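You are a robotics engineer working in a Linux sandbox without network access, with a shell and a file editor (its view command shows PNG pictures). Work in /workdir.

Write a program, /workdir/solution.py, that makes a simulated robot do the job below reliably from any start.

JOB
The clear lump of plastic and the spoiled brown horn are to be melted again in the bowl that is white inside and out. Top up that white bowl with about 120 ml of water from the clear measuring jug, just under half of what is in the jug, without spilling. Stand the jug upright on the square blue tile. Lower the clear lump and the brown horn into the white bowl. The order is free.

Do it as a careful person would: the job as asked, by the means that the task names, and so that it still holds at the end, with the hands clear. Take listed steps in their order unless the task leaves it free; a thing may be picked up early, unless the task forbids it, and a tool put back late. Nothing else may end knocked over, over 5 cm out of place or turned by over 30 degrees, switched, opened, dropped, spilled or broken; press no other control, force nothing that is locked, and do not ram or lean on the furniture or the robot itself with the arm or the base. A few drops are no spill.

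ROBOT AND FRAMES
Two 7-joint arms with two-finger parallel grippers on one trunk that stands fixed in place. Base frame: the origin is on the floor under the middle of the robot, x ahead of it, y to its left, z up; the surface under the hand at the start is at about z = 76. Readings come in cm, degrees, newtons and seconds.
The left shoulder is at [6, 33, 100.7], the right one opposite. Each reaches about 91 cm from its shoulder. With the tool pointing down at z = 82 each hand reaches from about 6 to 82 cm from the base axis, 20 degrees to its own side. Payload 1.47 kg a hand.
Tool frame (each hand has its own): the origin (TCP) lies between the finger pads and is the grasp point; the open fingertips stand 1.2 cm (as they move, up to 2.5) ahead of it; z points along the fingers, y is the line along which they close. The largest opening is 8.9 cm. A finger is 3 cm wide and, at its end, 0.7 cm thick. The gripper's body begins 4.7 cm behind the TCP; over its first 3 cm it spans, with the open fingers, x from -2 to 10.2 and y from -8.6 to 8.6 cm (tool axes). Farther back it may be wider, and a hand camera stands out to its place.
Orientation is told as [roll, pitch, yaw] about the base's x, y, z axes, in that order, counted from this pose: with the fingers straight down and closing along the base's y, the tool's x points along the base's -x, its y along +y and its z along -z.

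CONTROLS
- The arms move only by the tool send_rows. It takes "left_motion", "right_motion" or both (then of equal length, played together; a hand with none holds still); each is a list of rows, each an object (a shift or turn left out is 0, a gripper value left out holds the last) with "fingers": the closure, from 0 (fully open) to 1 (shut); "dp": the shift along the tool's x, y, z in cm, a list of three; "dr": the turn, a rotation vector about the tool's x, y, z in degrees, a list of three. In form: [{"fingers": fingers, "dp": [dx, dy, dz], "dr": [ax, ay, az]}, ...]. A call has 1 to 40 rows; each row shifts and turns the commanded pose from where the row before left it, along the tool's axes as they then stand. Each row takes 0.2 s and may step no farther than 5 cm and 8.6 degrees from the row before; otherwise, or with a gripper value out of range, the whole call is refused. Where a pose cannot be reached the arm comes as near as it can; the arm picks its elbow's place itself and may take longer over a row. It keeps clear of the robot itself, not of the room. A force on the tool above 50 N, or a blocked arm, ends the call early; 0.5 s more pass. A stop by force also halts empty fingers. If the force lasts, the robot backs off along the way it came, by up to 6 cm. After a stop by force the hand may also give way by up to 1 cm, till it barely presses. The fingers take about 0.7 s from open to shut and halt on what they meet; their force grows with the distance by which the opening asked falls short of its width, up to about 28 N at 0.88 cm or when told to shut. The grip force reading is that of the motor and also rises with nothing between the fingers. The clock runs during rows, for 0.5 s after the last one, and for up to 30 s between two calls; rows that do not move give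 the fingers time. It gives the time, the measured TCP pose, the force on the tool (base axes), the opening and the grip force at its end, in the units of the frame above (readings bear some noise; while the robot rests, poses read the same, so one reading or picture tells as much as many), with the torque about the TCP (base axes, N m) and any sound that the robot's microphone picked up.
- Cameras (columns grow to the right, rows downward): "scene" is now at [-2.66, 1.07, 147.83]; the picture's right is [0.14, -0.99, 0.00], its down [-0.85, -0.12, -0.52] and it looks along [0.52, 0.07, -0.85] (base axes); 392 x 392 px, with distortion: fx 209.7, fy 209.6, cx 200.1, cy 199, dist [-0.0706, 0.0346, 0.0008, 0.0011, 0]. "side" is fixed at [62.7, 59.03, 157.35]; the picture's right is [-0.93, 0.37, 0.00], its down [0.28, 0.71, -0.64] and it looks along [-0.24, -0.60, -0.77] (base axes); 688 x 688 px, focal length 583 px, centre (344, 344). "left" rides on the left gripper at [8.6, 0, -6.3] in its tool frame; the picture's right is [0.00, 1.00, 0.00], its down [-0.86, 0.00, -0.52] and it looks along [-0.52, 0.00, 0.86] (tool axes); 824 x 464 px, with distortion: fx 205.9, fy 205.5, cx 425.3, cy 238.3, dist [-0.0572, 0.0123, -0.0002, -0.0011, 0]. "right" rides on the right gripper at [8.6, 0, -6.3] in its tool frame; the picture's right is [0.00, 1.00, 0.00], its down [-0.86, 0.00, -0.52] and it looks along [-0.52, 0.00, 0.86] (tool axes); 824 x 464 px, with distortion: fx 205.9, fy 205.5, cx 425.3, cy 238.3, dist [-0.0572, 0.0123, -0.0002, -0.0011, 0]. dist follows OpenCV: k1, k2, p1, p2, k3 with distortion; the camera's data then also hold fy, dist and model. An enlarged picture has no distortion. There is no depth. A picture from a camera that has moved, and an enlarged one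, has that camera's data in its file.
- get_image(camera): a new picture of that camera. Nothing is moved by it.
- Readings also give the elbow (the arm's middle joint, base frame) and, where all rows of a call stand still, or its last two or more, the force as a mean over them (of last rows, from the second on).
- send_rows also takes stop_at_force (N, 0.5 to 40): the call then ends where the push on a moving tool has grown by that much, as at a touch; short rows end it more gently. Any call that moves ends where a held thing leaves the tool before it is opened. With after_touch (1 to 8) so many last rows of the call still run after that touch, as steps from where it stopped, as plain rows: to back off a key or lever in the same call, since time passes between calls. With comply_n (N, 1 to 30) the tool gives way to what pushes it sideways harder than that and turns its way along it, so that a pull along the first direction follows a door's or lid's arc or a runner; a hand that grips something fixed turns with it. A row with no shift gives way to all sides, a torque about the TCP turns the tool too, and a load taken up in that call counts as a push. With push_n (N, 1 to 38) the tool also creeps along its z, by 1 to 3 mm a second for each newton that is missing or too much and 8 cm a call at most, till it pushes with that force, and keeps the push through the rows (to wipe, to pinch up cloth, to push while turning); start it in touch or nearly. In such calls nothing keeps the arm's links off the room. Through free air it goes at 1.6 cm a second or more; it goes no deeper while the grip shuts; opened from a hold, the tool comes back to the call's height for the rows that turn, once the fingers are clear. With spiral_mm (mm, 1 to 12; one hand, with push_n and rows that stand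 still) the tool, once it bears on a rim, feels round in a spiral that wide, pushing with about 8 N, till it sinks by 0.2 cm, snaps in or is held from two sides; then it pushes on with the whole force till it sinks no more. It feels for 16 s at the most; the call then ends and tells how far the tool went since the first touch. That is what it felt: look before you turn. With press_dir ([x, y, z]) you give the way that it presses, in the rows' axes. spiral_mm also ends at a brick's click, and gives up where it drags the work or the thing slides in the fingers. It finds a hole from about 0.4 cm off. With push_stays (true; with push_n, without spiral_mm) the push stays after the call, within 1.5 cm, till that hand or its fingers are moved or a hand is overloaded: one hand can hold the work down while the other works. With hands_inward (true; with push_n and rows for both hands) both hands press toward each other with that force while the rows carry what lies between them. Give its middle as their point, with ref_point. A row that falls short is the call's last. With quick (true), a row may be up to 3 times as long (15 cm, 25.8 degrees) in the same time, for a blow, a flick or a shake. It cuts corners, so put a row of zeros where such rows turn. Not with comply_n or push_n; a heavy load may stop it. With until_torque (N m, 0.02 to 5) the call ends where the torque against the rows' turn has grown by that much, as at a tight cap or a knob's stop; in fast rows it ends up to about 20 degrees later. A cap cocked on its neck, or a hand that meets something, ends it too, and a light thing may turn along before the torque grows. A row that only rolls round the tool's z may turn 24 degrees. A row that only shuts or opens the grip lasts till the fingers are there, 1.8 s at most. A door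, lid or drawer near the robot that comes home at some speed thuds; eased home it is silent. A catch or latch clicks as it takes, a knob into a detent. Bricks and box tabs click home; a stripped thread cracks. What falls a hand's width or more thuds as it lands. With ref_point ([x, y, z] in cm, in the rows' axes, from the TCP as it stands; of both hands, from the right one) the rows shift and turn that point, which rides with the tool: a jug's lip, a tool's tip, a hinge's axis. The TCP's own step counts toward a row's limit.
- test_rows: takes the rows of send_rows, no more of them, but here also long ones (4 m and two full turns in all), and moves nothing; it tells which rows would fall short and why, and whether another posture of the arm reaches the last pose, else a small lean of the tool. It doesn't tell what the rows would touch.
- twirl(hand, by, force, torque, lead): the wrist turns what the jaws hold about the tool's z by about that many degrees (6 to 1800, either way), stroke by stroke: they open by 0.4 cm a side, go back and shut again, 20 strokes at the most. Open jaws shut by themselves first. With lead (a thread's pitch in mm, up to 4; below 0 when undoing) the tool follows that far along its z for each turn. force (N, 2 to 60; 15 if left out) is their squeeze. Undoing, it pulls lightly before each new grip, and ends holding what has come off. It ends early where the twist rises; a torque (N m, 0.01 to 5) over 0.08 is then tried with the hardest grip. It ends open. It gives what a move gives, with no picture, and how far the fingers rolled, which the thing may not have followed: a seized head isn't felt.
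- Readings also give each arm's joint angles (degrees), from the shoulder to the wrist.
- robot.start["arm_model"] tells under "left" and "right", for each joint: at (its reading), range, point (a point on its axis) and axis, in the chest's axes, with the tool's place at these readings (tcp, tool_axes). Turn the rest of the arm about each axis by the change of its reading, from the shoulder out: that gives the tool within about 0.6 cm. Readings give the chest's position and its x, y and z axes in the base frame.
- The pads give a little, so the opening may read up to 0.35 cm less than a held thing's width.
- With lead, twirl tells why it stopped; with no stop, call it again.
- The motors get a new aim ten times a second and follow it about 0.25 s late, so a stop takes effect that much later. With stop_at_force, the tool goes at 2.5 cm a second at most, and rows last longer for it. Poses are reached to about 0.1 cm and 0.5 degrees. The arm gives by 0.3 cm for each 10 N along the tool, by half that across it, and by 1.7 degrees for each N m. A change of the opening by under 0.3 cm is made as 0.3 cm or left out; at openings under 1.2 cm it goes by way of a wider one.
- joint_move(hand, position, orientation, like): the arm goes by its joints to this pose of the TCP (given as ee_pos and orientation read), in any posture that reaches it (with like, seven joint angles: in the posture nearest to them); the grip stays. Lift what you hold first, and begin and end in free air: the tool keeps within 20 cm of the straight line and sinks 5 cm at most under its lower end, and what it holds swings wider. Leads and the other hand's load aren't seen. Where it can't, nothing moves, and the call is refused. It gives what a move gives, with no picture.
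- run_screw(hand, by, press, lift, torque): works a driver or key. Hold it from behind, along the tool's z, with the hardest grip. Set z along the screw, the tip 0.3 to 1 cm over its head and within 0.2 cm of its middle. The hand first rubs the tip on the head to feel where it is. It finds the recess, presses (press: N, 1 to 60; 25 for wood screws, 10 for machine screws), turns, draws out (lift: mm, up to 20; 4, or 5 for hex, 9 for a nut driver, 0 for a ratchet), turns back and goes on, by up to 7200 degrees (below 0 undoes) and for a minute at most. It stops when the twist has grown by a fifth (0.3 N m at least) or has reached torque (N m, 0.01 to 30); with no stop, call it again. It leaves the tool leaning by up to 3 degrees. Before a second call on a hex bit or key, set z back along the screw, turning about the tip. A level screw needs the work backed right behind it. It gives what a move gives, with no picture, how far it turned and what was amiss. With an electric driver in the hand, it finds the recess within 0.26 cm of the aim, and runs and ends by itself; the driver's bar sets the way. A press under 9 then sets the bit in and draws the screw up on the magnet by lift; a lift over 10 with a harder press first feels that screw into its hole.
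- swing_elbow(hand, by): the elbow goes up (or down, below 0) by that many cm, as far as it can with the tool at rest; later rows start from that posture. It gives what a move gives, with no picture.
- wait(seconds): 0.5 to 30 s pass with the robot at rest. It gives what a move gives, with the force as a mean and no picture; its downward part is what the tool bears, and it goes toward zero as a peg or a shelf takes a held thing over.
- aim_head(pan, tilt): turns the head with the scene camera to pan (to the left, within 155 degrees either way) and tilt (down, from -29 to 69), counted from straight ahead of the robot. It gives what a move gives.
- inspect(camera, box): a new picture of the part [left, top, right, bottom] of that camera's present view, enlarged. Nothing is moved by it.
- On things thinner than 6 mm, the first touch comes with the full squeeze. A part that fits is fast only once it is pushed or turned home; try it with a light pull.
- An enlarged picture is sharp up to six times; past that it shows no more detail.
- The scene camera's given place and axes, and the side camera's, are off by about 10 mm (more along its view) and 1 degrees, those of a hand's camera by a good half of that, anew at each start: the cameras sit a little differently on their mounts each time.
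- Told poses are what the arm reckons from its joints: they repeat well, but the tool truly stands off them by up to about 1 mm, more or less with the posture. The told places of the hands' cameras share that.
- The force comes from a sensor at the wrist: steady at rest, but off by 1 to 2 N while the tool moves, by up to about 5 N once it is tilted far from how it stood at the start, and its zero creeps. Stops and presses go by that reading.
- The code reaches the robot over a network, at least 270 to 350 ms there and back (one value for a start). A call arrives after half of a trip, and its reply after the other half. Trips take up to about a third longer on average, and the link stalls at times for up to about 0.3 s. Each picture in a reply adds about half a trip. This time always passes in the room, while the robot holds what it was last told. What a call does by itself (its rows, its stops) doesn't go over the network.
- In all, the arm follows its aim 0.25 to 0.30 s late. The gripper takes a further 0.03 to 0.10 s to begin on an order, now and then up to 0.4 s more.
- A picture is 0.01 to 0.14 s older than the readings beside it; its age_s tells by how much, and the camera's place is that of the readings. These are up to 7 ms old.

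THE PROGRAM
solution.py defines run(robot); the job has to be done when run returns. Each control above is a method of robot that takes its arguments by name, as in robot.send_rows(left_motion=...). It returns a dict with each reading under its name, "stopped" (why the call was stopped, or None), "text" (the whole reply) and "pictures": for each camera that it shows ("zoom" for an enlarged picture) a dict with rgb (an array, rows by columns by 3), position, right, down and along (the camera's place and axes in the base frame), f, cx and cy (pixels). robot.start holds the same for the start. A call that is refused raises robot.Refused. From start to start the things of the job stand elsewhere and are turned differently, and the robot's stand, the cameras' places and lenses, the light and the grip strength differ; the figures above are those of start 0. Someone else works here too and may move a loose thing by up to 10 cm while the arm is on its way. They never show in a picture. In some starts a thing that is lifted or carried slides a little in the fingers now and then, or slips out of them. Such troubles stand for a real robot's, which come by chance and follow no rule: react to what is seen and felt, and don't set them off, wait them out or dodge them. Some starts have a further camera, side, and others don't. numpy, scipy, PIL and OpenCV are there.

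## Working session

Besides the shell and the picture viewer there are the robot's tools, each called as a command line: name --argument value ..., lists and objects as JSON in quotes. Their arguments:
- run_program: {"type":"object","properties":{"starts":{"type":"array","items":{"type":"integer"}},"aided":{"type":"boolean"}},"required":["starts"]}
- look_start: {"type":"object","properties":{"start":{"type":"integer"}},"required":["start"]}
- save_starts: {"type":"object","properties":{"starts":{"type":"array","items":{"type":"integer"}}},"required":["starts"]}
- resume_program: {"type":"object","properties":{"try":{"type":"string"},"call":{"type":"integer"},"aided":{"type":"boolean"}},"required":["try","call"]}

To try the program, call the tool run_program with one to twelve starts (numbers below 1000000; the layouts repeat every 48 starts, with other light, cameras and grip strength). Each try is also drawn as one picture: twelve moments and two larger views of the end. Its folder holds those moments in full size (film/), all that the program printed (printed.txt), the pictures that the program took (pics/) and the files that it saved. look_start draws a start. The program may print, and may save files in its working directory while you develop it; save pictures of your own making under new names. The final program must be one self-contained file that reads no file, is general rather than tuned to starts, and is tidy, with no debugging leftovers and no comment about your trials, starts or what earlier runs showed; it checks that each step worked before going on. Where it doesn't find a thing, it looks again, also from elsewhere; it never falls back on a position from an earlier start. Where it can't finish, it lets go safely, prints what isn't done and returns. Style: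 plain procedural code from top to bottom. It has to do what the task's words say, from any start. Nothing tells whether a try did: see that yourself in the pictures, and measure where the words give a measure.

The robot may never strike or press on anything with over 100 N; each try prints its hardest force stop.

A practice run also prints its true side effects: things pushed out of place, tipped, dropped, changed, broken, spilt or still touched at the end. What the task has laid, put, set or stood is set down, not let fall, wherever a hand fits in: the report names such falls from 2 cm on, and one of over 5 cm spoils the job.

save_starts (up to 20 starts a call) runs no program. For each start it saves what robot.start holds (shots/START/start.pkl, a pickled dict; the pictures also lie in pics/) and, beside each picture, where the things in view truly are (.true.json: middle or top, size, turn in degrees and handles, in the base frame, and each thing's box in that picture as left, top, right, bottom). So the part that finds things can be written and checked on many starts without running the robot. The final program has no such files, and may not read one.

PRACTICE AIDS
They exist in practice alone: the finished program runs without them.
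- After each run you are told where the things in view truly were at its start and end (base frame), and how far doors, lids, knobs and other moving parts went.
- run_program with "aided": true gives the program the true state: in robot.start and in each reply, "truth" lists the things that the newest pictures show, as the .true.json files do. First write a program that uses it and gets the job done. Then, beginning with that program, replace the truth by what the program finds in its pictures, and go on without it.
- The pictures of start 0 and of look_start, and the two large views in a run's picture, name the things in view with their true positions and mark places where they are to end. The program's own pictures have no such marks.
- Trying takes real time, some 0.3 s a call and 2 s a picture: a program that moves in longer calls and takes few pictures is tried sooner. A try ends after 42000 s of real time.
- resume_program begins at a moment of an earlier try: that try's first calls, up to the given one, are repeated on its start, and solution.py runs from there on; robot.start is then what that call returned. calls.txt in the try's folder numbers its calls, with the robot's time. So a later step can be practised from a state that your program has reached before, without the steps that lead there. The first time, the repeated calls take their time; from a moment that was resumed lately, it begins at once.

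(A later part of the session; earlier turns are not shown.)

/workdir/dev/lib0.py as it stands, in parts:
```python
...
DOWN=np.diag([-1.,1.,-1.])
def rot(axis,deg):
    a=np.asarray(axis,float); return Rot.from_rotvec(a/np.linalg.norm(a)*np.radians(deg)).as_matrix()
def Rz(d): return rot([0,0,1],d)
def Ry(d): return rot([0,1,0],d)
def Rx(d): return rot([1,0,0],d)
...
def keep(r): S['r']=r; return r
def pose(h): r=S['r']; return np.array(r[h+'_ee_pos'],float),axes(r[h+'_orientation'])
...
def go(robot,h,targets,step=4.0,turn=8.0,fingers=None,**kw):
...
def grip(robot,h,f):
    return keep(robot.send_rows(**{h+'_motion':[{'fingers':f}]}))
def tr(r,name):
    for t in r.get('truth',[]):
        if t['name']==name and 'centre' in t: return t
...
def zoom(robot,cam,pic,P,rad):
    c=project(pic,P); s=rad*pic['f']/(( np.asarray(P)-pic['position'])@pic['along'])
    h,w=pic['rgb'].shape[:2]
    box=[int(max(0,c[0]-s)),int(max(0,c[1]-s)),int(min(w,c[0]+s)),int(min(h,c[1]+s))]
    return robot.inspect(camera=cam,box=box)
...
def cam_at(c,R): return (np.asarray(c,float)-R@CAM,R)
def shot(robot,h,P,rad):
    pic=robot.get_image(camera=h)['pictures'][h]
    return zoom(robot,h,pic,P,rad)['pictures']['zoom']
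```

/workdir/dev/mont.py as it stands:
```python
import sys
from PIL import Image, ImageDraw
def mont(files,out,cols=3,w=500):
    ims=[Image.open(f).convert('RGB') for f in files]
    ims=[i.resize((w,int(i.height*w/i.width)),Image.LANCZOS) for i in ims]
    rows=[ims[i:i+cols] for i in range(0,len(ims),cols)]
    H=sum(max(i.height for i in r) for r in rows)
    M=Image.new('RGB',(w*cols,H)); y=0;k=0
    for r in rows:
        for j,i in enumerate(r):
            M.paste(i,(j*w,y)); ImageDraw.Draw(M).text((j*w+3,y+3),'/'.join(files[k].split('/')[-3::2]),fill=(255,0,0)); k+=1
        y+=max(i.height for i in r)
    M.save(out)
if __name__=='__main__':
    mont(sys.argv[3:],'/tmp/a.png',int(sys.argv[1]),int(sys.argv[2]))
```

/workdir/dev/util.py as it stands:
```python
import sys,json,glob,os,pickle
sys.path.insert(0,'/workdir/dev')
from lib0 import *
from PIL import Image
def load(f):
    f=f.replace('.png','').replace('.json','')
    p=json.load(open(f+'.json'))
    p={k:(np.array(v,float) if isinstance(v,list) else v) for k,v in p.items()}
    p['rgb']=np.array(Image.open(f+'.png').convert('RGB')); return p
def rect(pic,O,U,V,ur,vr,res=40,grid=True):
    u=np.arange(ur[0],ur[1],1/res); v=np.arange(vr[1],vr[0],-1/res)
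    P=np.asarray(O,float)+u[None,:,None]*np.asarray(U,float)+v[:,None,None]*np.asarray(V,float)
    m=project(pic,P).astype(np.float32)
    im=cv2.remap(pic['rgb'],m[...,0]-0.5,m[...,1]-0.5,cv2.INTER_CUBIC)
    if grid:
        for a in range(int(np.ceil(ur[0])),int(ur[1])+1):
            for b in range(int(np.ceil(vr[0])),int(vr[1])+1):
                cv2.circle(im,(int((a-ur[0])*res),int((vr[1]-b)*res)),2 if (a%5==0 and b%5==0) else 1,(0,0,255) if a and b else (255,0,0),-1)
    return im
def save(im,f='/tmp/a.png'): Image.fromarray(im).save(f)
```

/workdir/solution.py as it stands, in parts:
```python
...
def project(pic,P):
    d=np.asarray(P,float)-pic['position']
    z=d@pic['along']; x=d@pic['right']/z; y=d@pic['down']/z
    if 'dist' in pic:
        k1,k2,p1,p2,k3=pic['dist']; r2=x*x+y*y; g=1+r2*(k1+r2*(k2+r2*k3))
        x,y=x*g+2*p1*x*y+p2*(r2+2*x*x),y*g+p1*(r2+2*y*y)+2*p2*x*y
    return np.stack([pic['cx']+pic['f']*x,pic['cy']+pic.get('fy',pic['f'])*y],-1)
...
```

run_program --starts '[3,14]' --aided true

```text
start 3: the program ran to its end; ended at 114 s after 65 calls; force stops 0; side effects: none; picture: runs/006_start3/film.png
truly, at the start (base frame, cm): measuring jug middle [40.2, 32.3, 83.2], turned -59.0 degrees; white bowl middle [70.2, 14.9, 79.3], turned 177.0 degrees; ceramic tile top [40.0, -28.0, 76.7], turned -95.0 degrees; plastic lump middle [41.5, 0.0, 76.5]; painted horn middle [26.9, -8.6, 79.2], turned -43.0 degrees; ceramic tile middle [40.0, -28.0, 76.3], turned -90.0 degrees; green bowl middle [65.7, -7.0, 79.3], turned -90.0 degrees
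truly, at the end (base frame, cm): measuring jug middle [40.1, 32.7, 83.2], turned -62.0 degrees; white bowl middle [70.2, 14.9, 79.3], turned 177.0 degrees; ceramic tile top [40.0, -28.0, 76.7], turned -95.0 degrees; plastic lump middle [41.5, 0.0, 76.5]; painted horn middle [26.9, -8.6, 79.2], turned -43.0 degrees; checked tea towel middle [65.3, 43.3, 77.1], its own corners [[53.9, 51.7, 76.3], [53.7, 50.7, 76.9], [53.1, 50.1, 77.5], [55.0, 52.0, 77.8]], 26% lying open; ceramic tile middle [40.0, -28.0, 76.3], turned -90.0 degrees; slotted spoon middle [68.8, 58.5, 77.2], turned 5.0 degrees; spoon middle [61.5, 65.5, 76.9], turned -9.0 degrees; probe thermometer middle [54.0, -62.0, 76.8], turned -90.0 degrees
empty 11.0 [0.13, -0.34, 0.07] [0.04, 0.01, 0.0] 3.96 ([40.2, 32.3, 83.2], -59.0, 0)
gripped 15.2 [-0.84, -1.46, 0.08] [0.14, 0.1, 0.04] 0.76 ([40.1, 32.6, 83.3], -62.0, 0)
lifted 21.4 [0.27, -0.42, -4.07] [0.16, -0.15, 0.0] 0.76 ([40.1, 32.8, 93.3], -62.0, 0)
a20 26.0 [0.34, -0.24, -3.93] [0.24, -0.08, 0.0] 0.76 
a40 30.1 [0.18, 0.0, -4.09] [0.25, -0.07, -0.02] 0.76 
a44 33.1 [0.1, -0.03, -3.93] [0.28, -0.07, -0.01] 0.76 
a46 36.0 [0.0, 0.01, -3.99] [0.26, -0.11, -0.01] 0.76 
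a48 38.8 [0.07, -0.04, -4.01] [0.28, -0.09, -0.01] 0.76 
a50 41.7 [-0.04, 0.01, -4.0] [0.29, -0.1, -0.01] 0.76 
a52 44.6 [-0.32, 0.02, -4.16] [0.28, -0.13, 0.01] 0.76 ([40.2, 32.7, 94.4], -64.0, 52)
a50 47.9 [-0.24, -0.03, -3.99] [0.27, -0.13, 0.0] 0.76 
a46 51.0 [-0.19, -0.06, -4.12] [0.27, -0.12, -0.01] 0.76 
a40 54.3 [-0.05, -0.15, -4.14] [0.25, -0.12, 0.0] 0.76 
a20 58.3 [0.12, -0.38, -4.03] [0.22, -0.12, 0.0] 0.76 
a0 62.4 [0.09, -0.71, -4.16] [0.21, -0.15, -0.02] 0.76 ([40.1, 32.7, 93.2], -62.0, 0)
a40 68.2 [-0.14, -0.3, -4.29] [0.3, -0.12, 0.0] 0.76 
a52 71.9 [-0.19, -0.19, -4.08] [0.3, -0.12, 0.0] 0.76 ([40.1, 32.6, 94.4], -64.0, 52)
a40 76.0 [-0.1, -0.17, -4.18] [0.27, -0.12, -0.01] 0.76 
a0 81.4 [0.15, -0.44, -3.93] [0.16, -0.17, -0.01] 0.76 ([40.1, 32.7, 93.3], -62.0, 0)
a40 87.3 [-0.01, 0.03, -3.97] [0.26, -0.12, -0.01] 0.76 
a52 90.9 [-0.2, -0.05, -3.92] [0.3, -0.13, 0.0] 0.76 ([40.2, 32.7, 94.4], -64.0, 52)
a40 94.8 [-0.2, -0.05, -4.05] [0.27, -0.14, 0.0] 0.76 
a0 100.2 [0.05, -0.22, -4.03] [0.15, -0.17, 0.0] 0.76 ([40.0, 32.7, 93.3], -62.0, 1)
low 105.8 [0.1, -0.38, -3.89] [0.14, -0.16, 0.0] 0.76 
STOP stopped in row 6 (left hand): the force on the tool changed by as much as was asked; the commanded pose now lies on the row's line, as far along as the tool got
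short left [ 0.01 -0.02  0.98] 0.1
empty 111.6 [0.18, -0.42, -0.02] [0.06, 0.03, -0.01] 4.0 ([40.1, 32.7, 83.2], -62.0, 0)

start 14: the program ran to its end; ended at 112 s after 65 calls; force stops 0; side effects: none; picture: runs/006_start14/film.png
truly, at the start (base frame, cm): measuring jug middle [32.2, 29.6, 83.2], turned -59.0 degrees; white bowl middle [63.9, 12.5, 79.3], turned 54.0 degrees; ceramic tile top [40.0, -33.0, 76.7], turned -95.0 degrees; plastic lump middle [41.5, -5.0, 76.5]; painted horn middle [38.6, -12.9, 79.2], turned -65.0 degrees; ceramic tile middle [40.0, -33.0, 76.3], turned -90.0 degrees; green bowl middle [65.7, -12.0, 79.3], turned -90.0 degrees
truly, at the end (base frame, cm): measuring jug middle [33.0, 30.8, 83.2], turned -69.0 degrees; white bowl middle [63.9, 12.5, 79.3], turned 54.0 degrees; ceramic tile top [40.0, -33.0, 76.7], turned -95.0 degrees; plastic lump middle [41.5, -5.0, 76.5]; painted horn middle [38.6, -12.9, 79.2], turned -65.0 degrees; ceramic tile middle [40.0, -33.0, 76.3], turned -90.0 degrees; checked tea towel middle [65.3, 38.3, 77.1], its own corners [[53.9, 46.7, 76.3], [53.7, 45.7, 76.9], [53.1, 45.1, 77.5], [55.0, 47.0, 77.8]], 26% lying open
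empty 10.3 [-1.76, -0.12, 7.01] [-0.36, 0.24, -0.03] 3.96 ([32.2, 29.6, 83.3], -59.0, 0)
gripped 14.5 [-1.79, -0.35, 6.72] [-0.3, 0.16, -0.02] 0.97 ([32.3, 29.7, 83.3], -60.0, 1)
lifted 20.5 [-0.28, 0.24, -4.28] [-0.09, -0.23, -0.04] 0.97 ([32.4, 30.0, 92.8], -60.0, 1)
a20 25.1 [-0.31, 0.34, -4.01] [-0.02, -0.16, -0.02] 0.97 
a40 29.1 [-0.18, 0.0, -3.93] [0.11, -0.1, -0.01] 0.94 
a44 32.2 [-0.39, 0.01, -4.17] [0.14, -0.14, 0.0] 0.97 
a46 35.0 [-0.41, -0.02, -3.94] [0.15, -0.1, 0.0] 0.97 
a48 37.8 [-0.35, 0.24, -4.16] [0.13, -0.09, -0.01] 0.97 
a50 40.6 [-0.35, 0.06, -4.3] [0.17, -0.11, 0.01] 0.97 
a52 43.5 [-0.27, 0.24, -4.22] [0.16, -0.09, -0.01] 0.97 ([32.5, 29.7, 94.6], -61.0, 51)
a50 46.8 [-0.37, -0.07, -3.99] [0.17, -0.08, 0.01] 0.97 
a46 49.8 [-0.42, 0.21, -3.98] [0.12, -0.07, -0.02] 0.97 
a40 52.9 [-0.18, 0.22, -3.96] [0.08, -0.09, -0.01] 0.79 
a20 57.0 [-0.32, 0.11, -4.29] [0.0, -0.19, -0.01] 0.79 
a0 61.1 [-0.51, 0.06, -3.9] [-0.18, -0.27, -0.06] 0.79 ([32.5, 30.5, 92.9], -60.0, 5)
a40 67.0 [-0.35, 0.09, -4.44] [0.1, -0.13, 0.0] 0.79 
a52 70.8 [-0.42, 0.06, -4.11] [0.16, -0.09, 0.01] 0.79 ([32.7, 30.1, 94.1], -60.0, 48)
a40 74.6 [-0.34, -0.07, -4.3] [0.1, -0.14, 0.0] 0.79 
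a0 80.1 [-0.37, 0.11, -4.25] [-0.14, -0.24, -0.03] 0.79 ([32.4, 30.5, 92.9], -60.0, 6)
a40 86.0 [-0.4, 0.09, -4.08] [0.06, -0.13, -0.02] 0.79 
a52 89.6 [-0.3, -0.07, -3.98] [0.17, -0.06, 0.02] 0.79 ([32.8, 30.1, 94.1], -61.0, 48)
a40 93.7 [-0.59, 0.21, -3.95] [0.05, -0.14, -0.02] 0.79 
a0 99.1 [-0.19, -0.01, -4.31] [-0.09, -0.23, 0.0] 0.79 ([32.5, 30.6, 92.9], -60.0, 6)
low 104.6 [-0.43, 0.0, -4.1] [-0.13, -0.26, -0.03] 0.79 
STOP stopped in row 4 (left hand): the force on the tool changed by as much as was asked; the commanded pose now lies on the row's line, as far along as the tool got
short left [-0.04 -0.04  1.64] 0.2
empty 109.7 [-0.13, 0.07, -0.26] [-0.02, -0.04, -0.01] 3.96 ([33.0, 30.8, 83.2], -69.0, 0)
```

```bash
cd /workdir
cat > dev/e5.py <<'E'
def run(robot):
    r=keep(robot.start)
    H=np.array(tr(r,'painted horn')['centre']); L=np.array(tr(r,'plastic lump')['centre']); B=np.array(tr(r,'white bowl')['centre'])
    side=robot.start['pictures']['side']
    # gripper shape seen by the right camera
    P=np.array([45,15,104.])
    go(robot,'left',[(P,Rz(90)@DOWN)])
    R=Rz(90)@Ry(-45)@DOWN
    go(robot,'right',[cam_at([45,-20,111],R)])
    for f in (0,0.35,0.65,1):
        grip(robot,'left',f); shot(robot,'right',P+[0,0,7],13)
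    go(robot,'left',[(P,Rz(180)@DOWN)])
    shot(robot,'right',P+[0,0,7],15)
    go(robot,'right',[([35,-45,112],DOWN)])
    Q=Rz(180)@DOWN
    go(robot,'left',[(L+[0,0,12],Q)],fingers=0.3)
    shot(robot,'left',L,7)
    go(robot,'left',[([L[0],L[1],80],Q)],step=2)
    r=go(robot,'left',[([L[0],L[1],77],Q)],step=0.3,stop_at_force=4); print(r['left_ee_pos'],r['left_force'])
    p=pose('left')[0]
    go(robot,'left',[(p+[0,0,0.5],Q)])
    for f in (0.5,0.6,0.7,0.8,1):
        r=grip(robot,'left',f); print(f,r['left_gripper_width'],r['left_gripper_force'],r['left_force'])
    zoom(robot,'side',side,L,7)
    r=go(robot,'left',[(L+[0,0,15],Q)],step=2); print(r['left_gripper_width'],r['left_gripper_force'])
    zoom(robot,'side',side,L+[0,0,13],7)
    r=robot.get_image(camera='left'); print(tr(r,'plastic lump'))
    go(robot,'left',[([B[0]-1,B[1],92],Q),([B[0]-1,B[1],84],Q)],step=3)
    r=go(robot,'left',[([B[0]-1,B[1],78],Q)],step=0.3,stop_at_force=3); print(r['left_ee_pos'],r['left_force'])
    go(robot,'left',[(pose('left')[0]+[0,0,0.3],Q)])
    grip(robot,'left',0.45)
    go(robot,'left',[([B[0]-1,B[1],95],Q)],step=2)
    shot(robot,'left',B,8)
    r=robot.get_image(camera='left'); print(tr(r,'plastic lump'))
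    go(robot,'left',[(H+[0,0,14],Q)],fingers=0.2)
    shot(robot,'left',H,6)
    go(robot,'left',[([H[0],H[1],79.2],Q)],step=2)
    r=grip(robot,'left',1); print(r['left_gripper_width'],r['left_gripper_force'],r['left_force'])
    r=go(robot,'left',[(H+[0,0,14],Q)],step=2); print(r['left_gripper_width'],r['left_gripper_force'])
    r=robot.get_image(camera='left'); print(tr(r,'painted horn'))
    go(robot,'left',[([B[0]-2,B[1],93],Q),([B[0]-2,B[1],85],Q)],step=3)
    r=go(robot,'left',[([B[0]-2,B[1],78],Q)],step=0.3,stop_at_force=3); print(r['left_ee_pos'],r['left_force'])
    grip(robot,'left',0.45)
    go(robot,'left',[([B[0]-2,B[1],95],Q)],step=2)
    shot(robot,'left',B,8)
    r=robot.get_image(camera='left'); print(tr(r,'painted horn'))
E
cat dev/lib0.py dev/e5.py > solution.py
```

```text
(no output)
```

run_program --starts '[20]' --aided true

```text
start 20: the program ran to its end; ended at 82 s after 55 calls; force stops 0; side effects: none; picture: runs/007_start20/film.png
truly, at the start (base frame, cm): measuring jug middle [39.0, 42.3, 83.2], turned 7.0 degrees; white bowl middle [60.6, 19.8, 79.3], turned -68.0 degrees; ceramic tile top [40.0, -28.0, 76.7], turned -95.0 degrees; plastic lump middle [41.5, 0.0, 76.5]; painted horn middle [39.5, -10.9, 79.2], turned -105.0 degrees; ceramic tile middle [40.0, -28.0, 76.3], turned -90.0 degrees; green bowl middle [65.7, -7.0, 79.3], turned -90.0 degrees
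truly, at the end (base frame, cm): measuring jug middle [39.0, 42.3, 83.2], turned 7.0 degrees; white bowl middle [60.6, 19.8, 79.3], turned -68.0 degrees; ceramic tile top [40.0, -28.0, 76.7], turned -95.0 degrees; plastic lump middle [59.7, 18.7, 77.9]; painted horn middle [57.8, 21.0, 80.7], turned -132.0 degrees; checked tea towel middle [65.3, 43.3, 77.1], its own corners [[53.9, 51.7, 76.3], [53.7, 50.7, 76.9], [53.1, 50.1, 77.5], [55.0, 52.0, 77.8]], 26% lying open; cutting mat middle [74.0, 0.5, 76.1], turned -90.0 degrees; green bowl middle [65.7, -7.0, 79.3], turned -90.0 degrees; pellet jar lid middle [87.0, 38.5, 84.2], turned -90.0 degrees; pellet jar middle [87.0, 38.5, 80.2], turned -90.0 degrees; plastic roller middle [91.7, 16.9, 77.6], turned -99.0 degrees; ceramic tile middle [40.0, -28.0, 76.3], turned -90.0 degrees; thermometer button middle [54.0, -53.4, 77.6], slid to -0.0 (shut 0.0, open 0.2); probe thermometer middle [54.0, -62.0, 76.8], turned -90.0 degrees; weighing cup middle [83.5, 49.0, 78.5], turned -90.0 degrees; slotted spoon middle [68.8, 58.5, 77.2], turned 5.0 degrees
truly, parts that move: thermometer button slides from 0 (shut) to 2 (open) mm: -0 at the start, -0 to -0 on the way, -0 at the end
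short right [-0.7   0.26 -0.27] 9.4
STOP stopped in row 9 (left hand): the force on the tool changed by as much as was asked; the commanded pose now lies on the row's line, as far along as the tool got
short left [ 0.01 -0.07  1.09] 0.3
[41.51, -0.07, 78.09] [-0.2, 0.3, 1.3]
0.5 4.44 0.0 [-0.2, 0.2, 0.5]
0.6 3.47 0.8 [0.0, 0.1, 0.4]
0.7 2.69 0.1 [-0.2, -0.1, 0.3]
0.8 1.89 2.4 [-0.2, 0.0, 0.3]
1 0.71 21.0 [0.1, 0.1, 1.1]
0.6 17.2
{'name': 'plastic lump', 'centre': [41.6, -0.4, 89.8], 'corners': [[46.3, -1.0, 88.8], [37.8, 1.4, 89.7], [37.6, -1.6, 90.3], [46.7, -2.3, 88.2]], 'top_z': 92.0}
STOP stopped in row 16 (left hand): the force on the tool changed by as much as was asked; the commanded pose now lies on the row's line, as far along as the tool got
short left [ 0.03 -0.02  2.13] 0.3
[59.63, 19.78, 80.13] [-0.3, 0.0, 1.4]
{'name': 'plastic lump', 'centre': [59.2, 18.8, 78.4], 'corners': [[64.3, 20.9, 77.3], [61.3, 22.1, 78.8], [55.1, 16.8, 78.9], [57.1, 15.0, 77.6]], 'top_z': 81.2}
3.15 28.1 [-0.6, 0.0, 0.4]
3.15 27.4
{'name': 'painted horn', 'centre': [39.6, -10.9, 93.2], 'size': [3.9, 4.2, 6.4], 'yaw': -103.0, 'tilt': 1, 'foot_top_z': [90.0, 96.4]}
STOP stopped in row 15 (left hand): the force on the tool changed by as much as was asked; the commanded pose now lies on the row's line, as far along as the tool got
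short left [0.   0.03 3.48] 0.2
[58.6, 19.83, 81.48] [-0.6, 0.0, 1.6]
{'name': 'painted horn', 'centre': [57.8, 21.0, 80.7], 'size': [3.9, 4.2, 6.4], 'yaw': -132.0, 'tilt': 28, 'foot_top_z': [76.8, 84.5]}
```

```bash
cd /workdir && Z=(runs/007_start20/pics/*zoom*.png); L=(runs/007_start20/pics/*left*.png); echo ${#Z[@]} ${#L[@]}; python3 dev/mont.py 4 400 ${Z[5]} ${Z[8]} ${Z[9]} ${Z[10]} ${L[2]} ${L[6]} ${Z[6]} ${Z[7]}
python3 - <<'E'
import sys; sys.path.insert(0,'/workdir/dev')
from util import *
Z=sorted(glob.glob('runs/007_start20/pics/*zoom*.png'))
ims=[rect(load(Z[i]),[45,15,104],[1,0,0],[0,0,1],(-10,10) if i<4 else (-10,13),(-4,18),res=18) for i in (0,1,3,4)]
save(np.hstack(ims),'/tmp/b.png')
E
```

```text
11 9
```

View /tmp/a.png

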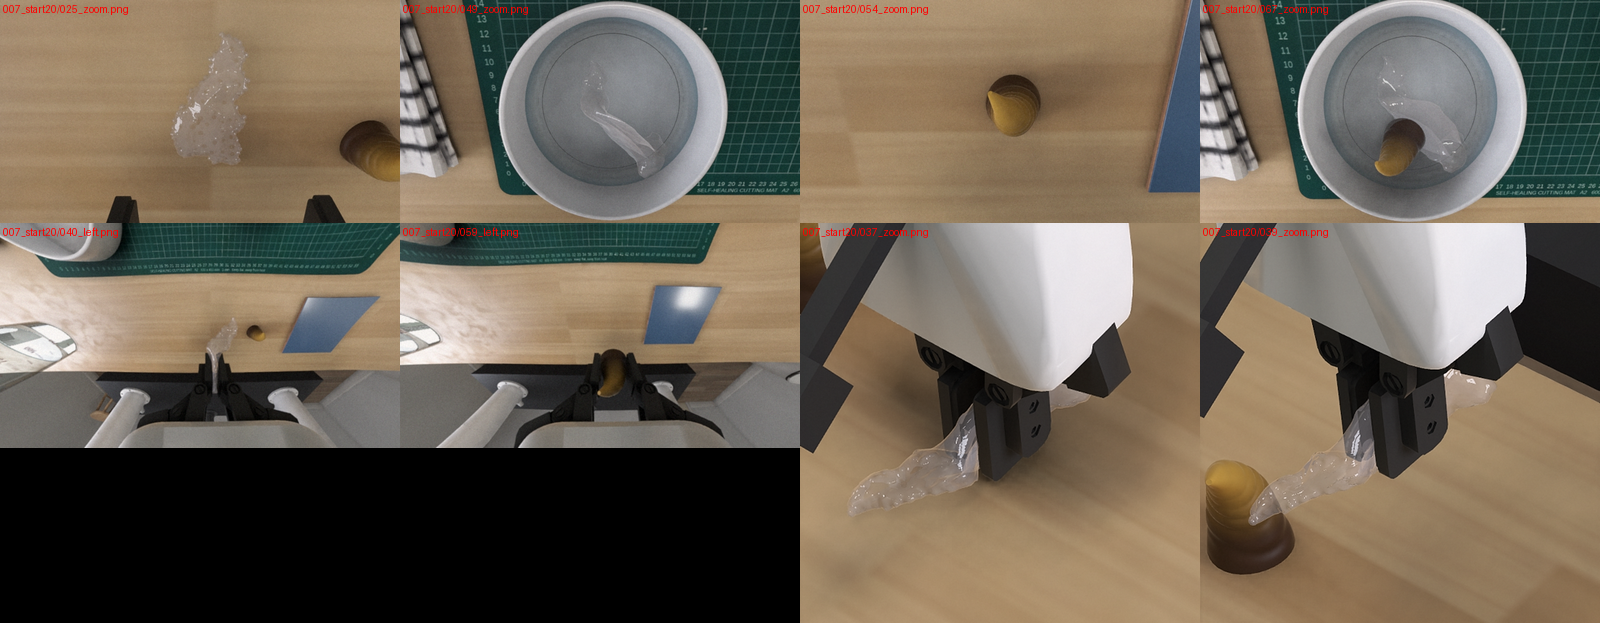

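View /tmp/b.png

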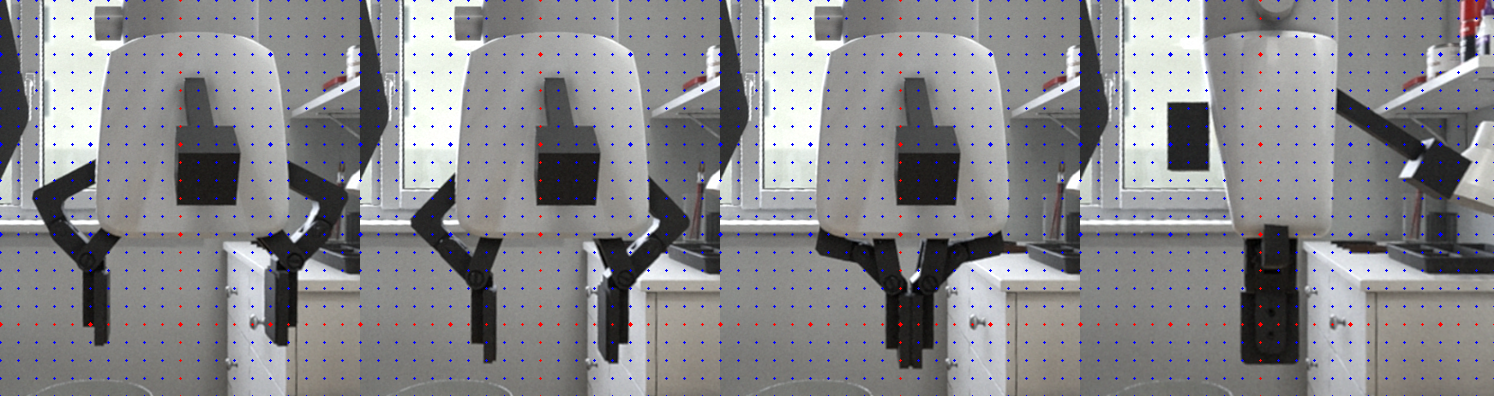

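```bash
cd /workdir
cat > dev/kin.py <<'E'
import sys; sys.path.insert(0,'/workdir/dev')
from util import *
M=pickle.load(open('/workdir/shots/0/start.pkl','rb'))['arm_model']['left']
at=np.array(M['at']); rng=np.array(M['range']); PT=np.array(M['point'])+[0,0,100.7]; AX=np.array(M['axis']); T0=np.array(M['tcp'])+[0,0,100.7]; R0=np.array(M['tool_axes']).T
def fk(q):
    R=np.eye(3); t=np.zeros(3); P=[];A=[]
    for i in range(7):
        p=R@PT[i]+t; a=R@AX[i]; P.append(p);A.append(a)
        Ri=rot(a,q[i]-at[i]); R=Ri@R; t=Ri@(t-p)+p
    return R@T0+t,R@R0,np.array(P),np.array(A)
def ik(q,p,R,it=60):
    q=q.copy()
    for k in range(it):
        c,C,P,A=fk(q)
        e=np.r_[p-c,20*Rot.from_matrix(R@C.T).as_rotvec()]
        if np.linalg.norm(e)<0.02: break
        J=np.vstack([np.cross(A,c-P).T,20*A.T])
        d=np.degrees(J.T@np.linalg.solve(J@J.T+2*np.eye(6),e))
        d*=min(1,8/np.abs(d).max()); q=np.clip(q+d,rng[:,0],rng[:,1])
    return q,np.linalg.norm(e)
if __name__=='__main__':
    S=np.array([6,33,100.7])
    c,C,P,A=fk(at); print(np.linalg.norm(P[3]-P[0]),np.linalg.norm(P[5]-P[3]),(c-P[5])@C[:,2])
    for name,R in [('down',Rz(180)@DOWN),('lean20',Ry(-20)@Rz(180)@DOWN),('lean40',Ry(-40)@Rz(180)@DOWN),('back20',Ry(20)@Rz(180)@DOWN),('side40',Rx(40)@Rz(180)@DOWN),('side70',Rx(70)@Rz(180)@DOWN)]:
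      for z in (80,92,104):
        q=at.copy()
        for a in np.linspace(0,180,10): q,e=ik(q,np.array([50,33,z]),Rz(a)@DOWN)
        for x in np.arange(50,100,0.5):
            p=np.array([x,33,z]); q2,e=ik(q,p,R,200)
            if e>0.1: break
            q=q2
        p[0]-=0.5
        print(name,z,x-0.5-6,round(np.linalg.norm(p-24.7*R[:,2]-S),1),np.round(q))
E
python3 dev/kin.py
```

```text
29.765197798771638 35.12060363945927 24.687991999999998
down 80 72.0 72.1 [ 174.  -71. -159.   35.  -20.   76.    5.]
down 92 70.5 72.3 [  5.  67. -29.  22.  26.  93.  -5.]
down 104 66.0 71.7 [ 10.  53. -36.  29.  29. 102.  -7.]
lean20 80 80.0 71.6 [ 174.  -74. -162.   36.  -21.   52.    6.]
lean20 92 79.5 72.5 [  3.  70. -14.  23.  14.  68.  -3.]
lean20 104 76.0 72.6 [  4.  59. -19.  23.  18.  79.  -3.]
lean40 80 64.5 48.7 [ 175.  -36. -169.  117.   31.  -15.  -31.]
lean40 92 86.0 70.9 [  6.  70. -19.  34.  23.  38.  -8.]
lean40 104 84.0 71.7 [  9.  62. -33.  30.  35.  52.  -9.]
back20 80 63.0 71.5 [ 173.  -70. -159.   35.  -19.   97.    6.]
back20 92 61.0 70.9 [ 11.  63. -41.  32.  33. 111. -10.]
back20 104 56.5 70.2 [ 11.  52. -39.  30.  27. 123.  -9.]
side40 80 69.0 70.8 [ 175.  -75. -129.   44.  -86.   97.   31.]
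side40 92 69.5 72.0 [ 23.  68. -36.  32.  -7.  89.   6.]
side40 104 66.5 71.9 [ 21.  61. -33.  23. -12. 102.   1.]
side70 80 64.0 69.2 [ 175.  -87. -113.   55. -124.  124.   38.]
side70 92 68.0 71.9 [ 30.  77. -39.  32. -29.  95.  14.]
side70 104 67.0 71.9 [ 26.  70. -28.  22. -43. 104.   6.]
```

```bash
cd /workdir
cat > dev/p1_base.py <<'E'
"""Top up the white bowl from the jug, stand the jug on the tile, and lower the lump and the horn into the bowl.

Lengths are in cm, angles in degrees, volumes in ml; places are in the robot's base frame.
"""
import cv2
import numpy as np
from scipy import ndimage
from scipy.optimize import least_squares
from scipy.spatial.transform import Rotation

# The robot
SHOULDER = {'left': np.array([6.0, 33.0, 100.7]), 'right': np.array([6.0, -33.0, 100.7])}
PARKED = {'left': np.array([35.0, 50.0, 112.0]), 'right': np.array([30.0, -58.0, 112.0])}
WRIST_LENGTH = 24.7                      # from the wrist to the TCP
WRIST_REACH = 69.0                       # from the shoulder to the wrist, with a margin
FULL_OPENING = 8.9
FINGERTIP = 2.4                          # how far the fingertips may stand ahead of the TCP
LENS = np.array([8.6, 0.0, -6.3])        # the hand camera in the tool frame
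DOWN = np.diag([-1.0, 1.0, -1.0])        # the tool's axes at orientation [0, 0, 0]
UP = np.array([0.0, 0.0, 1.0])

# The things
TABLE = 76.0
MAT = TABLE + 0.3
BOWL_RADIUS, BOWL_RIM, BOWL_FLOOR = 7.55, MAT + 6.1, MAT + 0.8
TILE_SIDE, TILE_TOP = 15.0, TABLE + 0.7
HORN_RADIUS, HORN_HEIGHT = 1.75, 6.4
JUG_HEIGHT, JUG_FOOT, JUG_RIM = 14.5, 5.0, 5.85      # height and outer radii
JUG_LIP = np.array([-7.05, 0.0, JUG_HEIGHT])         # jug frame: origin under its axis, x toward the handle
JUG_HOLD = np.array([0.0, 5.65, 12.6])               # on the wall opposite the scale
JUG_FLARE = 3.4
POUR_ML = 120.0


class Trouble(Exception):
    """A step can't be done."""


# ---------------------------------------------------------------- geometry

def turn(axis, angle):
    return Rotation.from_euler(axis, angle, degrees=True).as_matrix()


def wrap(angle):
    return (angle + 180.0) % 360.0 - 180.0


def heading(vector):
    return np.degrees(np.arctan2(vector[1], vector[0]))


def toward(angle):
    return np.array([np.cos(np.radians(angle)), np.sin(np.radians(angle)), 0.0])


def at_height(place, z):
    return np.array([place[0], place[1], z])


def apart(a, b):
    return float(np.hypot(a[0] - b[0], a[1] - b[1]))


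def angle_between(a, b):
    return np.degrees(Rotation.from_matrix(a.T @ b).magnitude())


def tool_axes(camera_side, lean=0.0):
    """Fingers down with the camera toward a heading; a lean swings the fingertips that way too."""
    return turn('z', camera_side) @ turn('y', -lean) @ turn('z', 180.0) @ DOWN


def wrist(hand, pose):
    """The wrist's place, seen from the shoulder."""
    return pose[0] - WRIST_LENGTH * pose[1][:, 2] - SHOULDER[hand]


def stretch(hand, poses):
    return max(np.linalg.norm(wrist(hand, pose)) for pose in poses)


def outward(hand, place):
    return heading(place - SHOULDER[hand])


def swing_and_twist(axes):
    """Splits tool axes into a lean from the vertical (a rotation vector) and the camera's side."""
    hinge = np.cross(-UP, axes[:, 2])
    swing = hinge / max(np.linalg.norm(hinge), 1e-9) * np.arccos(np.clip(-axes[2, 2], -1.0, 1.0))
    return swing, heading(Rotation.from_rotvec(-swing).apply(axes[:, 0]))


def winding(hand, pose):
    """About how far the last joint is wound from its middle, where the camera points away from the shoulder."""
    return wrap(swing_and_twist(pose[1])[1] - heading(wrist(hand, pose)))


def turn_needed(hand, start, wound, goal):
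    """The turn about the vertical from start to goal that doesn't wind the last joint past its stop."""
    rough = winding(hand, goal) - wound + wrap(heading(wrist(hand, goal)) - heading(wrist(hand, start)))
    return rough + wrap(swing_and_twist(goal[1])[1] - swing_and_twist(start[1])[1] - rough)


# ---------------------------------------------------------------- motion

def pose_of(rig, hand):
    reading = rig['reading']
    axes = Rotation.from_euler('xyz', reading[hand + '_orientation'], degrees=True).as_matrix() @ DOWN
    return np.array(reading[hand + '_ee_pos'], float), axes


def wound_now(rig, hand):
    """The present winding, counted on past half a turn where the last joint's reading says so."""
    joint = rig['reading'][hand + '_joint angles'][6]
    return joint + wrap(winding(hand, pose_of(rig, hand)) - joint)


def rows_through(start, poses, step, swing):
    place, axes = start
    rows = []
    for goal, goal_axes in poses:
        spin = Rotation.from_matrix(axes.T @ goal_axes).as_rotvec(degrees=True)
        count = int(np.ceil(max(np.linalg.norm(goal - place) / step, np.linalg.norm(spin) / swing, 1e-6)))
        for _ in range(count):
            rows.append({'dp': (axes.T @ (goal - place) / count).tolist(), 'dr': (spin / count).tolist()})
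            axes = axes @ Rotation.from_rotvec(spin / count, degrees=True).as_matrix()
        place = goal
    return rows


def reachable(rig, hand, poses):
    rows = rows_through(pose_of(rig, hand), poses, 400.0, 170.0)
    try:
        text = rig['robot'].test_rows(**{hand + '_motion': rows})['text']
    except rig['robot'].Refused as refusal:
        note('test refused', refusal)
        return False
    note('test', text[:230])
    return 'would fall short' not in text


def move(rig, hand, poses, step=4.0, swing=8.0, **options):
    """Moves the TCP through the poses; tells whether it got to the last one without a stop."""
    rows = rows_through(pose_of(rig, hand), poses, step, swing)
    for first in range(0, len(rows), 40):
        rig['reading'] = rig['robot'].send_rows(**{hand + '_motion': rows[first:first + 40]}, **options)
        if rig['reading']['stopped']:
            note('stopped', hand, rig['reading']['stopped'][:90], rig['reading'][hand + '_ee_pos'], rig['reading'][hand + '_force'])
            return False
    place, axes = pose_of(rig, hand)
    if not (np.linalg.norm(place - poses[-1][0]) < 0.7 and angle_between(axes, poses[-1][1]) < 3.0):
        note('SHORT', hand, place - poses[-1][0], angle_between(axes, poses[-1][1]), rig['reading'][hand + '_joint angles'])
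    return np.linalg.norm(place - poses[-1][0]) < 0.7 and angle_between(axes, poses[-1][1]) < 3.0


def route(rig, hand, goal, other_way=False):
    """Poses on a straight line to the goal that turn the hand the way its last joint allows."""
    start = pose_of(rig, hand)
    total = turn_needed(hand, start, wound_now(rig, hand), goal)
    if other_way:
        total -= np.copysign(360.0, winding(hand, goal))
    swing, side = swing_and_twist(start[1])
    goal_swing = swing_and_twist(goal[1])[0]
    return [(start[0] + part * (goal[0] - start[0]),
             Rotation.from_rotvec(swing + part * (goal_swing - swing)).as_matrix() @ tool_axes(side + part * total))
            for part in np.linspace(0.0, 1.0, int(abs(total) / 60.0) + 2)[1:]]


def rise(rig, hand, z, step=4.0):
    place, axes = pose_of(rig, hand)
    return place[2] > z - 0.3 or move(rig, hand, [(at_height(place, z), axes)], step)


def travel(rig, hand, goal, step=4.0, swing=8.0):
    return move(rig, hand, route(rig, hand, goal), step, swing)


def park(rig, hand):
    if np.linalg.norm(pose_of(rig, hand)[0] - PARKED[hand]) > 1.0:
        rise(rig, hand, 98.0)
        side = outward(hand, PARKED[hand]) + np.clip(wound_now(rig, hand), -120.0, 120.0)
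        travel(rig, hand, (PARKED[hand], tool_axes(side)))


def set_opening(rig, hand, opening):
    """Drives the fingers to an opening; gives the opening that they reached."""
    closure = float(np.clip(1.0 - opening / FULL_OPENING, 0.0, 1.0))
    rig['reading'] = rig['robot'].send_rows(**{hand + '_motion': [{'fingers': closure}]})
    return opening_of(rig, hand)


def opening_of(rig, hand):
    return rig['reading'][hand + '_gripper_width']


def lower_to_touch(rig, hand, z, force=3.5):
    """Goes straight down to z, or till the hand or what it holds touches; gives the TCP's height."""
    place, axes = pose_of(rig, hand)
    move(rig, hand, [(at_height(place, z), axes)], step=0.4, stop_at_force=force)
    return pose_of(rig, hand)[0][2]


def load_on(rig, hand, seconds=1.0):
    """The downward force on the resting tool, with the sensor's offset in it."""
    rig['reading'] = rig['robot'].wait(seconds=seconds)
    return -rig['reading'][hand + '_mean force'][2]


E
cat > dev/p2_cam.py <<'E'
# ---------------------------------------------------------------- cameras

def project(picture, points):
    """Pixel coordinates of points; those behind the camera land far outside the picture."""
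    offset = np.asarray(points, float) - picture['position']
    depth = np.maximum(offset @ picture['along'], 1e-3)
    x, y = offset @ picture['right'] / depth, offset @ picture['down'] / depth
    if 'dist' in picture:
        k1, k2 = picture['dist'][:2]
        r2 = np.minimum(x * x + y * y, 6.0)
        x, y = x * (1 + k1 * r2 + k2 * r2 * r2), y * (1 + k1 * r2 + k2 * r2 * r2)
    return np.stack([picture['cx'] + picture['f'] * x, picture['cy'] + picture['f'] * y], -1)


def back_project(picture, pixels, z):
    """Where the rays through pixels of an enlarged picture meet the level z."""
    pixels = np.asarray(pixels, float)
    rays = (picture['along'] + (pixels[..., :1] - picture['cx']) / picture['f'] * picture['right']
            + (pixels[..., 1:] - picture['cy']) / picture['f'] * picture['down'])
    return picture['position'] + rays * ((z - picture['position'][2]) / rays[..., 2])[..., None]


def corrected(picture, error):
    """The picture with its camera moved by a mount error: a shift and a turn in the camera's own axes."""
    axes = np.column_stack([picture['right'], picture['down'], picture['along']])
    right, down, along = (axes @ Rotation.from_rotvec(error[3:], degrees=True).as_matrix()).T
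    return dict(picture, position=picture['position'] + axes @ error[:3], right=right, down=down, along=along)


def hand_camera(rig, hand):
    """Where the hand's camera is now, with the lens data from the start."""
    place, axes = pose_of(rig, hand)
    mount = turn('y', -31.2)
    return dict(rig['robot'].start['pictures'][hand], position=place + axes @ LENS,
                right=axes[:, 1], down=-axes @ mount[:, 0], along=axes @ mount[:, 2])


def look(rig, hand, middle, radius, tag=''):
    """An enlarged picture of the level disc round a point, with the camera's mount error taken out."""
    camera = hand_camera(rig, hand)
    radius = np.broadcast_to(radius, 2)
    outline = project(camera, [middle + toward(angle) * [*radius, 0.0] for angle in range(0, 360, 20)])
    size = np.array(camera['rgb'].shape[1::-1])
    low = np.clip(outline.min(0), 0, size - 40)
    high = np.clip(outline.max(0), low + 40, size)
    reply = rig['robot'].inspect(camera=hand, box=[int(v) for v in (*low, *high)])
    record(rig, hand, tag, reply)
    return corrected(reply['pictures']['zoom'], rig['mount'][hand])


def put_camera(rig, hand, place, side=None):
    """Brings the hand's camera to a place, or as near as the arm reaches, with the fingers down."""
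    axes = tool_axes(outward(hand, place) if side is None else side)
    goal = place - axes @ LENS
    while stretch(hand, [(goal, axes)]) > WRIST_REACH:
        goal = goal - toward(outward(hand, goal))
    travel(rig, hand, (goal, axes))


E
cat > dev/dbg.py <<'E'
import json as _json
_LOG = []
_TRUTH = {}
def note(*a):
    out = []
    for x in a:
        if isinstance(x, (float, np.floating)): out.append('%.2f' % x)
        elif isinstance(x, np.ndarray): out.append(str(np.round(x, 2).tolist()))
        else: out.append(str(x))
    print(' '.join(out))
def record(rig, hand, tag, reply):
    tr = {t['name']: {k: v for k, v in t.items() if k != 'box'} for t in reply.get('truth', []) if 'centre' in t and t['name'] in ('measuring jug', 'white bowl', 'green bowl', 'ceramic tile', 'painted horn', 'plastic lump')}
    _TRUTH.update(tr)
    p, R = pose_of(rig, hand)
    _LOG.append(dict(hand=hand, tag=tag, truth=tr, p=p.tolist(), R=R.tolist(), mount=np.asarray(rig['mount'][hand]).tolist(), width=opening_of(rig, hand)))
    _json.dump(_LOG, open('log.json', 'w'))

E
cat > dev/e6.py <<'E'
def T(name):
    t = _TRUTH[name]; c = np.array(t['centre'], float)
    if name == 'measuring jug':
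        return at_height(c - 1.55 * toward(t['yaw']), c[2] - 7.25), t['yaw']
    return c

def run(robot):
    rig = {'robot': robot, 'reading': robot.start, 'mount': {'left': np.zeros(6), 'right': np.zeros(6)}}
    _TRUTH.update({t['name']: t for t in robot.start['truth'] if 'centre' in t})
    put_camera(rig, 'right', np.array([30.0, -25.0, 120.0]), 150.0)
    look(rig, 'right', np.array([40.0, -22.0, TABLE]), (24, 34), 'survey')
    put_camera(rig, 'right', np.array([55.0, -25.0, 118.0]), 30.0)
    look(rig, 'right', np.array([42.0, -18.0, TABLE]), (24, 30), 'survey')
    park(rig, 'right')
    put_camera(rig, 'left', np.array([30.0, 15.0, 120.0]), 190.0)
    look(rig, 'left', np.array([38.0, 30.0, TABLE]), (22, 32), 'survey')
    look(rig, 'left', np.array([68.0, 10.0, TABLE]), (24, 34), 'survey')
    put_camera(rig, 'left', np.array([48.0, -5.0, 118.0]), -100.0)
    look(rig, 'left', np.array([48.0, 8.0, TABLE]), (30, 22), 'survey')
    put_camera(rig, 'left', np.array([60.0, 12.0, 118.0]), 0.0)
    look(rig, 'left', np.array([45.0, 10.0, TABLE]), (25, 38), 'survey')
    J, yaw = T('measuring jug')
    out = outward('left', J)
    for k in (-1, 0, 1):
        put_camera(rig, 'left', at_height(J + 17 * k * toward(out + 90) + 6 * toward(out), 114.0), out)
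        look(rig, 'left', at_height(J, 86.0), 12.5, 'jug')
    for name, tag in (('plastic lump', 'lump'), ('painted horn', 'horn')):
        P = T(name)
        put_camera(rig, 'left', at_height(P, 106.0))
        look(rig, 'left', at_height(P, TABLE), 13, tag)
    P = T('white bowl')
    put_camera(rig, 'left', at_height(P, 108.0))
    look(rig, 'left', at_height(P, BOWL_RIM), 14, 'bowl')
    note('end', rig['reading']['t'], rig['reading']['left_joint angles'])
E
cat dev/p1_base.py dev/dbg.py dev/p2_cam.py dev/e6.py > solution.py
```

```text
(no output)
```

run_program --starts '[1,8]' --aided true

```text
start 1: the program ran to its end; ended at 40 s after 25 calls; force stops 0; side effects: none; picture: runs/008_start1/film.png
truly, at the start (base frame, cm): measuring jug middle [33.2, 43.7, 83.2], turned -8.0 degrees; white bowl middle [65.5, 18.8, 79.3], turned 32.0 degrees; ceramic tile top [40.0, -28.0, 76.7], turned -95.0 degrees; plastic lump middle [41.5, 0.0, 76.5]; painted horn middle [36.2, -13.8, 79.2], turned 79.0 degrees; ceramic tile middle [40.0, -28.0, 76.3], turned -90.0 degrees; checked tea towel middle [65.3, 43.3, 77.1], its own corners [[53.9, 51.7, 76.3], [53.7, 50.7, 76.9], [53.1, 50.1, 77.5], [55.0, 52.0, 77.8]], 26% lying open
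truly, at the end (base frame, cm): measuring jug middle [33.2, 43.7, 83.2], turned -8.0 degrees; white bowl middle [65.5, 18.8, 79.3], turned 32.0 degrees; ceramic tile top [40.0, -28.0, 76.7], turned -95.0 degrees; plastic lump middle [41.5, 0.0, 76.5]; painted horn middle [36.2, -13.8, 79.2], turned 79.0 degrees; checked tea towel middle [65.3, 43.3, 77.1], its own corners [[53.9, 51.7, 76.3], [53.7, 50.7, 76.9], [53.1, 50.1, 77.5], [55.0, 52.0, 77.8]], 26% lying open; cutting mat middle [74.0, 0.5, 76.1], turned -90.0 degrees; green bowl middle [65.7, -7.0, 79.3], turned -90.0 degrees; pellet jar lid middle [87.0, 38.5, 84.2], turned -90.0 degrees; ceramic tile middle [40.0, -28.0, 76.3], turned -90.0 degrees; pellet jar middle [87.0, 38.5, 80.2], turned -90.0 degrees; plastic roller middle [91.7, 16.9, 77.6], turned -99.0 degrees; probe thermometer middle [54.0, -62.0, 76.8], turned -90.0 degrees
SHORT right [-0.19, 11.94, 1.34] 129.20 [168.5, -87.1, -21.4, 97.3, -65.5, 156.3, -175.4]
SHORT right [-10.29, 11.94, 3.34] 110.80 [168.5, -87.1, -21.4, 97.3, -65.5, 156.3, -175.4]
SHORT right [2.35, 13.21, 1.1] 23.77 [129.0, -94.9, -11.0, 105.1, -47.3, 165.2, -146.5]
end 39.60 [30.2, 9.3, -18.5, 98.0, 3.2, 72.9, -2.4]

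start 8: the program ran to its end; ended at 37 s after 25 calls; force stops 0; side effects: none; picture: runs/008_start8/film.png
truly, at the start (base frame, cm): measuring jug middle [28.0, 28.4, 83.2], turned 11.0 degrees; white bowl middle [54.0, 25.8, 79.3], turned 38.0 degrees; ceramic tile top [35.0, -23.0, 76.7], turned -95.0 degrees; plastic lump middle [36.5, 5.0, 76.5]; painted horn middle [27.4, 5.8, 79.2], turned 81.0 degrees; green bowl middle [60.7, -2.0, 79.3], turned -90.0 degrees; ceramic tile middle [35.0, -23.0, 76.3], turned -90.0 degrees
truly, at the end (base frame, cm): measuring jug middle [28.0, 28.4, 83.2], turned 11.0 degrees; white bowl middle [54.0, 25.8, 79.3], turned 38.0 degrees; ceramic tile top [35.0, -23.0, 76.7], turned -95.0 degrees; plastic lump middle [36.5, 5.0, 76.5]; painted horn middle [27.4, 5.8, 79.2], turned 81.0 degrees; checked tea towel middle [60.3, 48.3, 77.1], its own corners [[48.9, 56.7, 76.3], [48.7, 55.7, 76.9], [48.1, 55.1, 77.5], [50.0, 57.0, 77.8]], 26% lying open; thermometer button middle [49.0, -48.4, 77.6], slid to -0.0 (shut 0.0, open 0.2); probe thermometer middle [49.0, -57.0, 76.8], turned -90.0 degrees; green bowl middle [60.7, -2.0, 79.3], turned -90.0 degrees; heat gun switch middle [56.5, -60.0, 82.2], slid to 0.0 (shut 0.0, open 1.0); cutting mat middle [69.0, 5.5, 76.1], turned -90.0 degrees; heat gun middle [56.5, -61.2, 78.9], turned 90.0 degrees; pellet jar lid middle [82.0, 43.5, 84.2], turned -90.0 degrees; ceramic tile middle [35.0, -23.0, 76.3], turned -90.0 degrees
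truly, parts that move: thermometer button slides from 0 (shut) to 2 (open) mm: -0 at the start, -0 to -0 on the way, -0 at the end; heat gun switch slides from 0 (shut) to 10 (open) mm: 0 at the start, 0 to 0 on the way, 0 at the end
SHORT right [0.72, 16.82, -0.57] 128.40 [175.2, -89.7, -23.2, 96.8, -73.5, 155.6, -175.4]
SHORT right [-9.48, 16.72, 1.42] 111.60 [175.1, -89.8, -23.2, 97.0, -73.2, 155.6, -175.1]
SHORT right [1.66, 8.14, 0.23] 14.38 [118.3, -96.0, -12.4, 105.3, -53.9, 164.8, -147.5]
end 36.40 [91.2, -45.2, -61.9, 121.4, -38.7, 85.5, 33.6]
```

```bash
cd /workdir && python3 - <<'E'
s=open('dev/p1_base.py').read()
s=s.replace("""    joint = rig['reading'][hand + '_joint angles'][6]
""","""    joint = rig['reading'][hand + '_joint angles'][6] * (1.0 if hand == 'left' else -1.0)
""")
open('dev/p1_base.py','w').write(s)
E
cat dev/p1_base.py dev/dbg.py dev/p2_cam.py dev/e6.py > solution.py; ls runs/008_start1; python3 dev/mont.py 4 400 runs/008_start1/pics/*zoom*.png
```

```text
calls.txt
film
film.png
log.json
pics
printed.txt
solution.py
```

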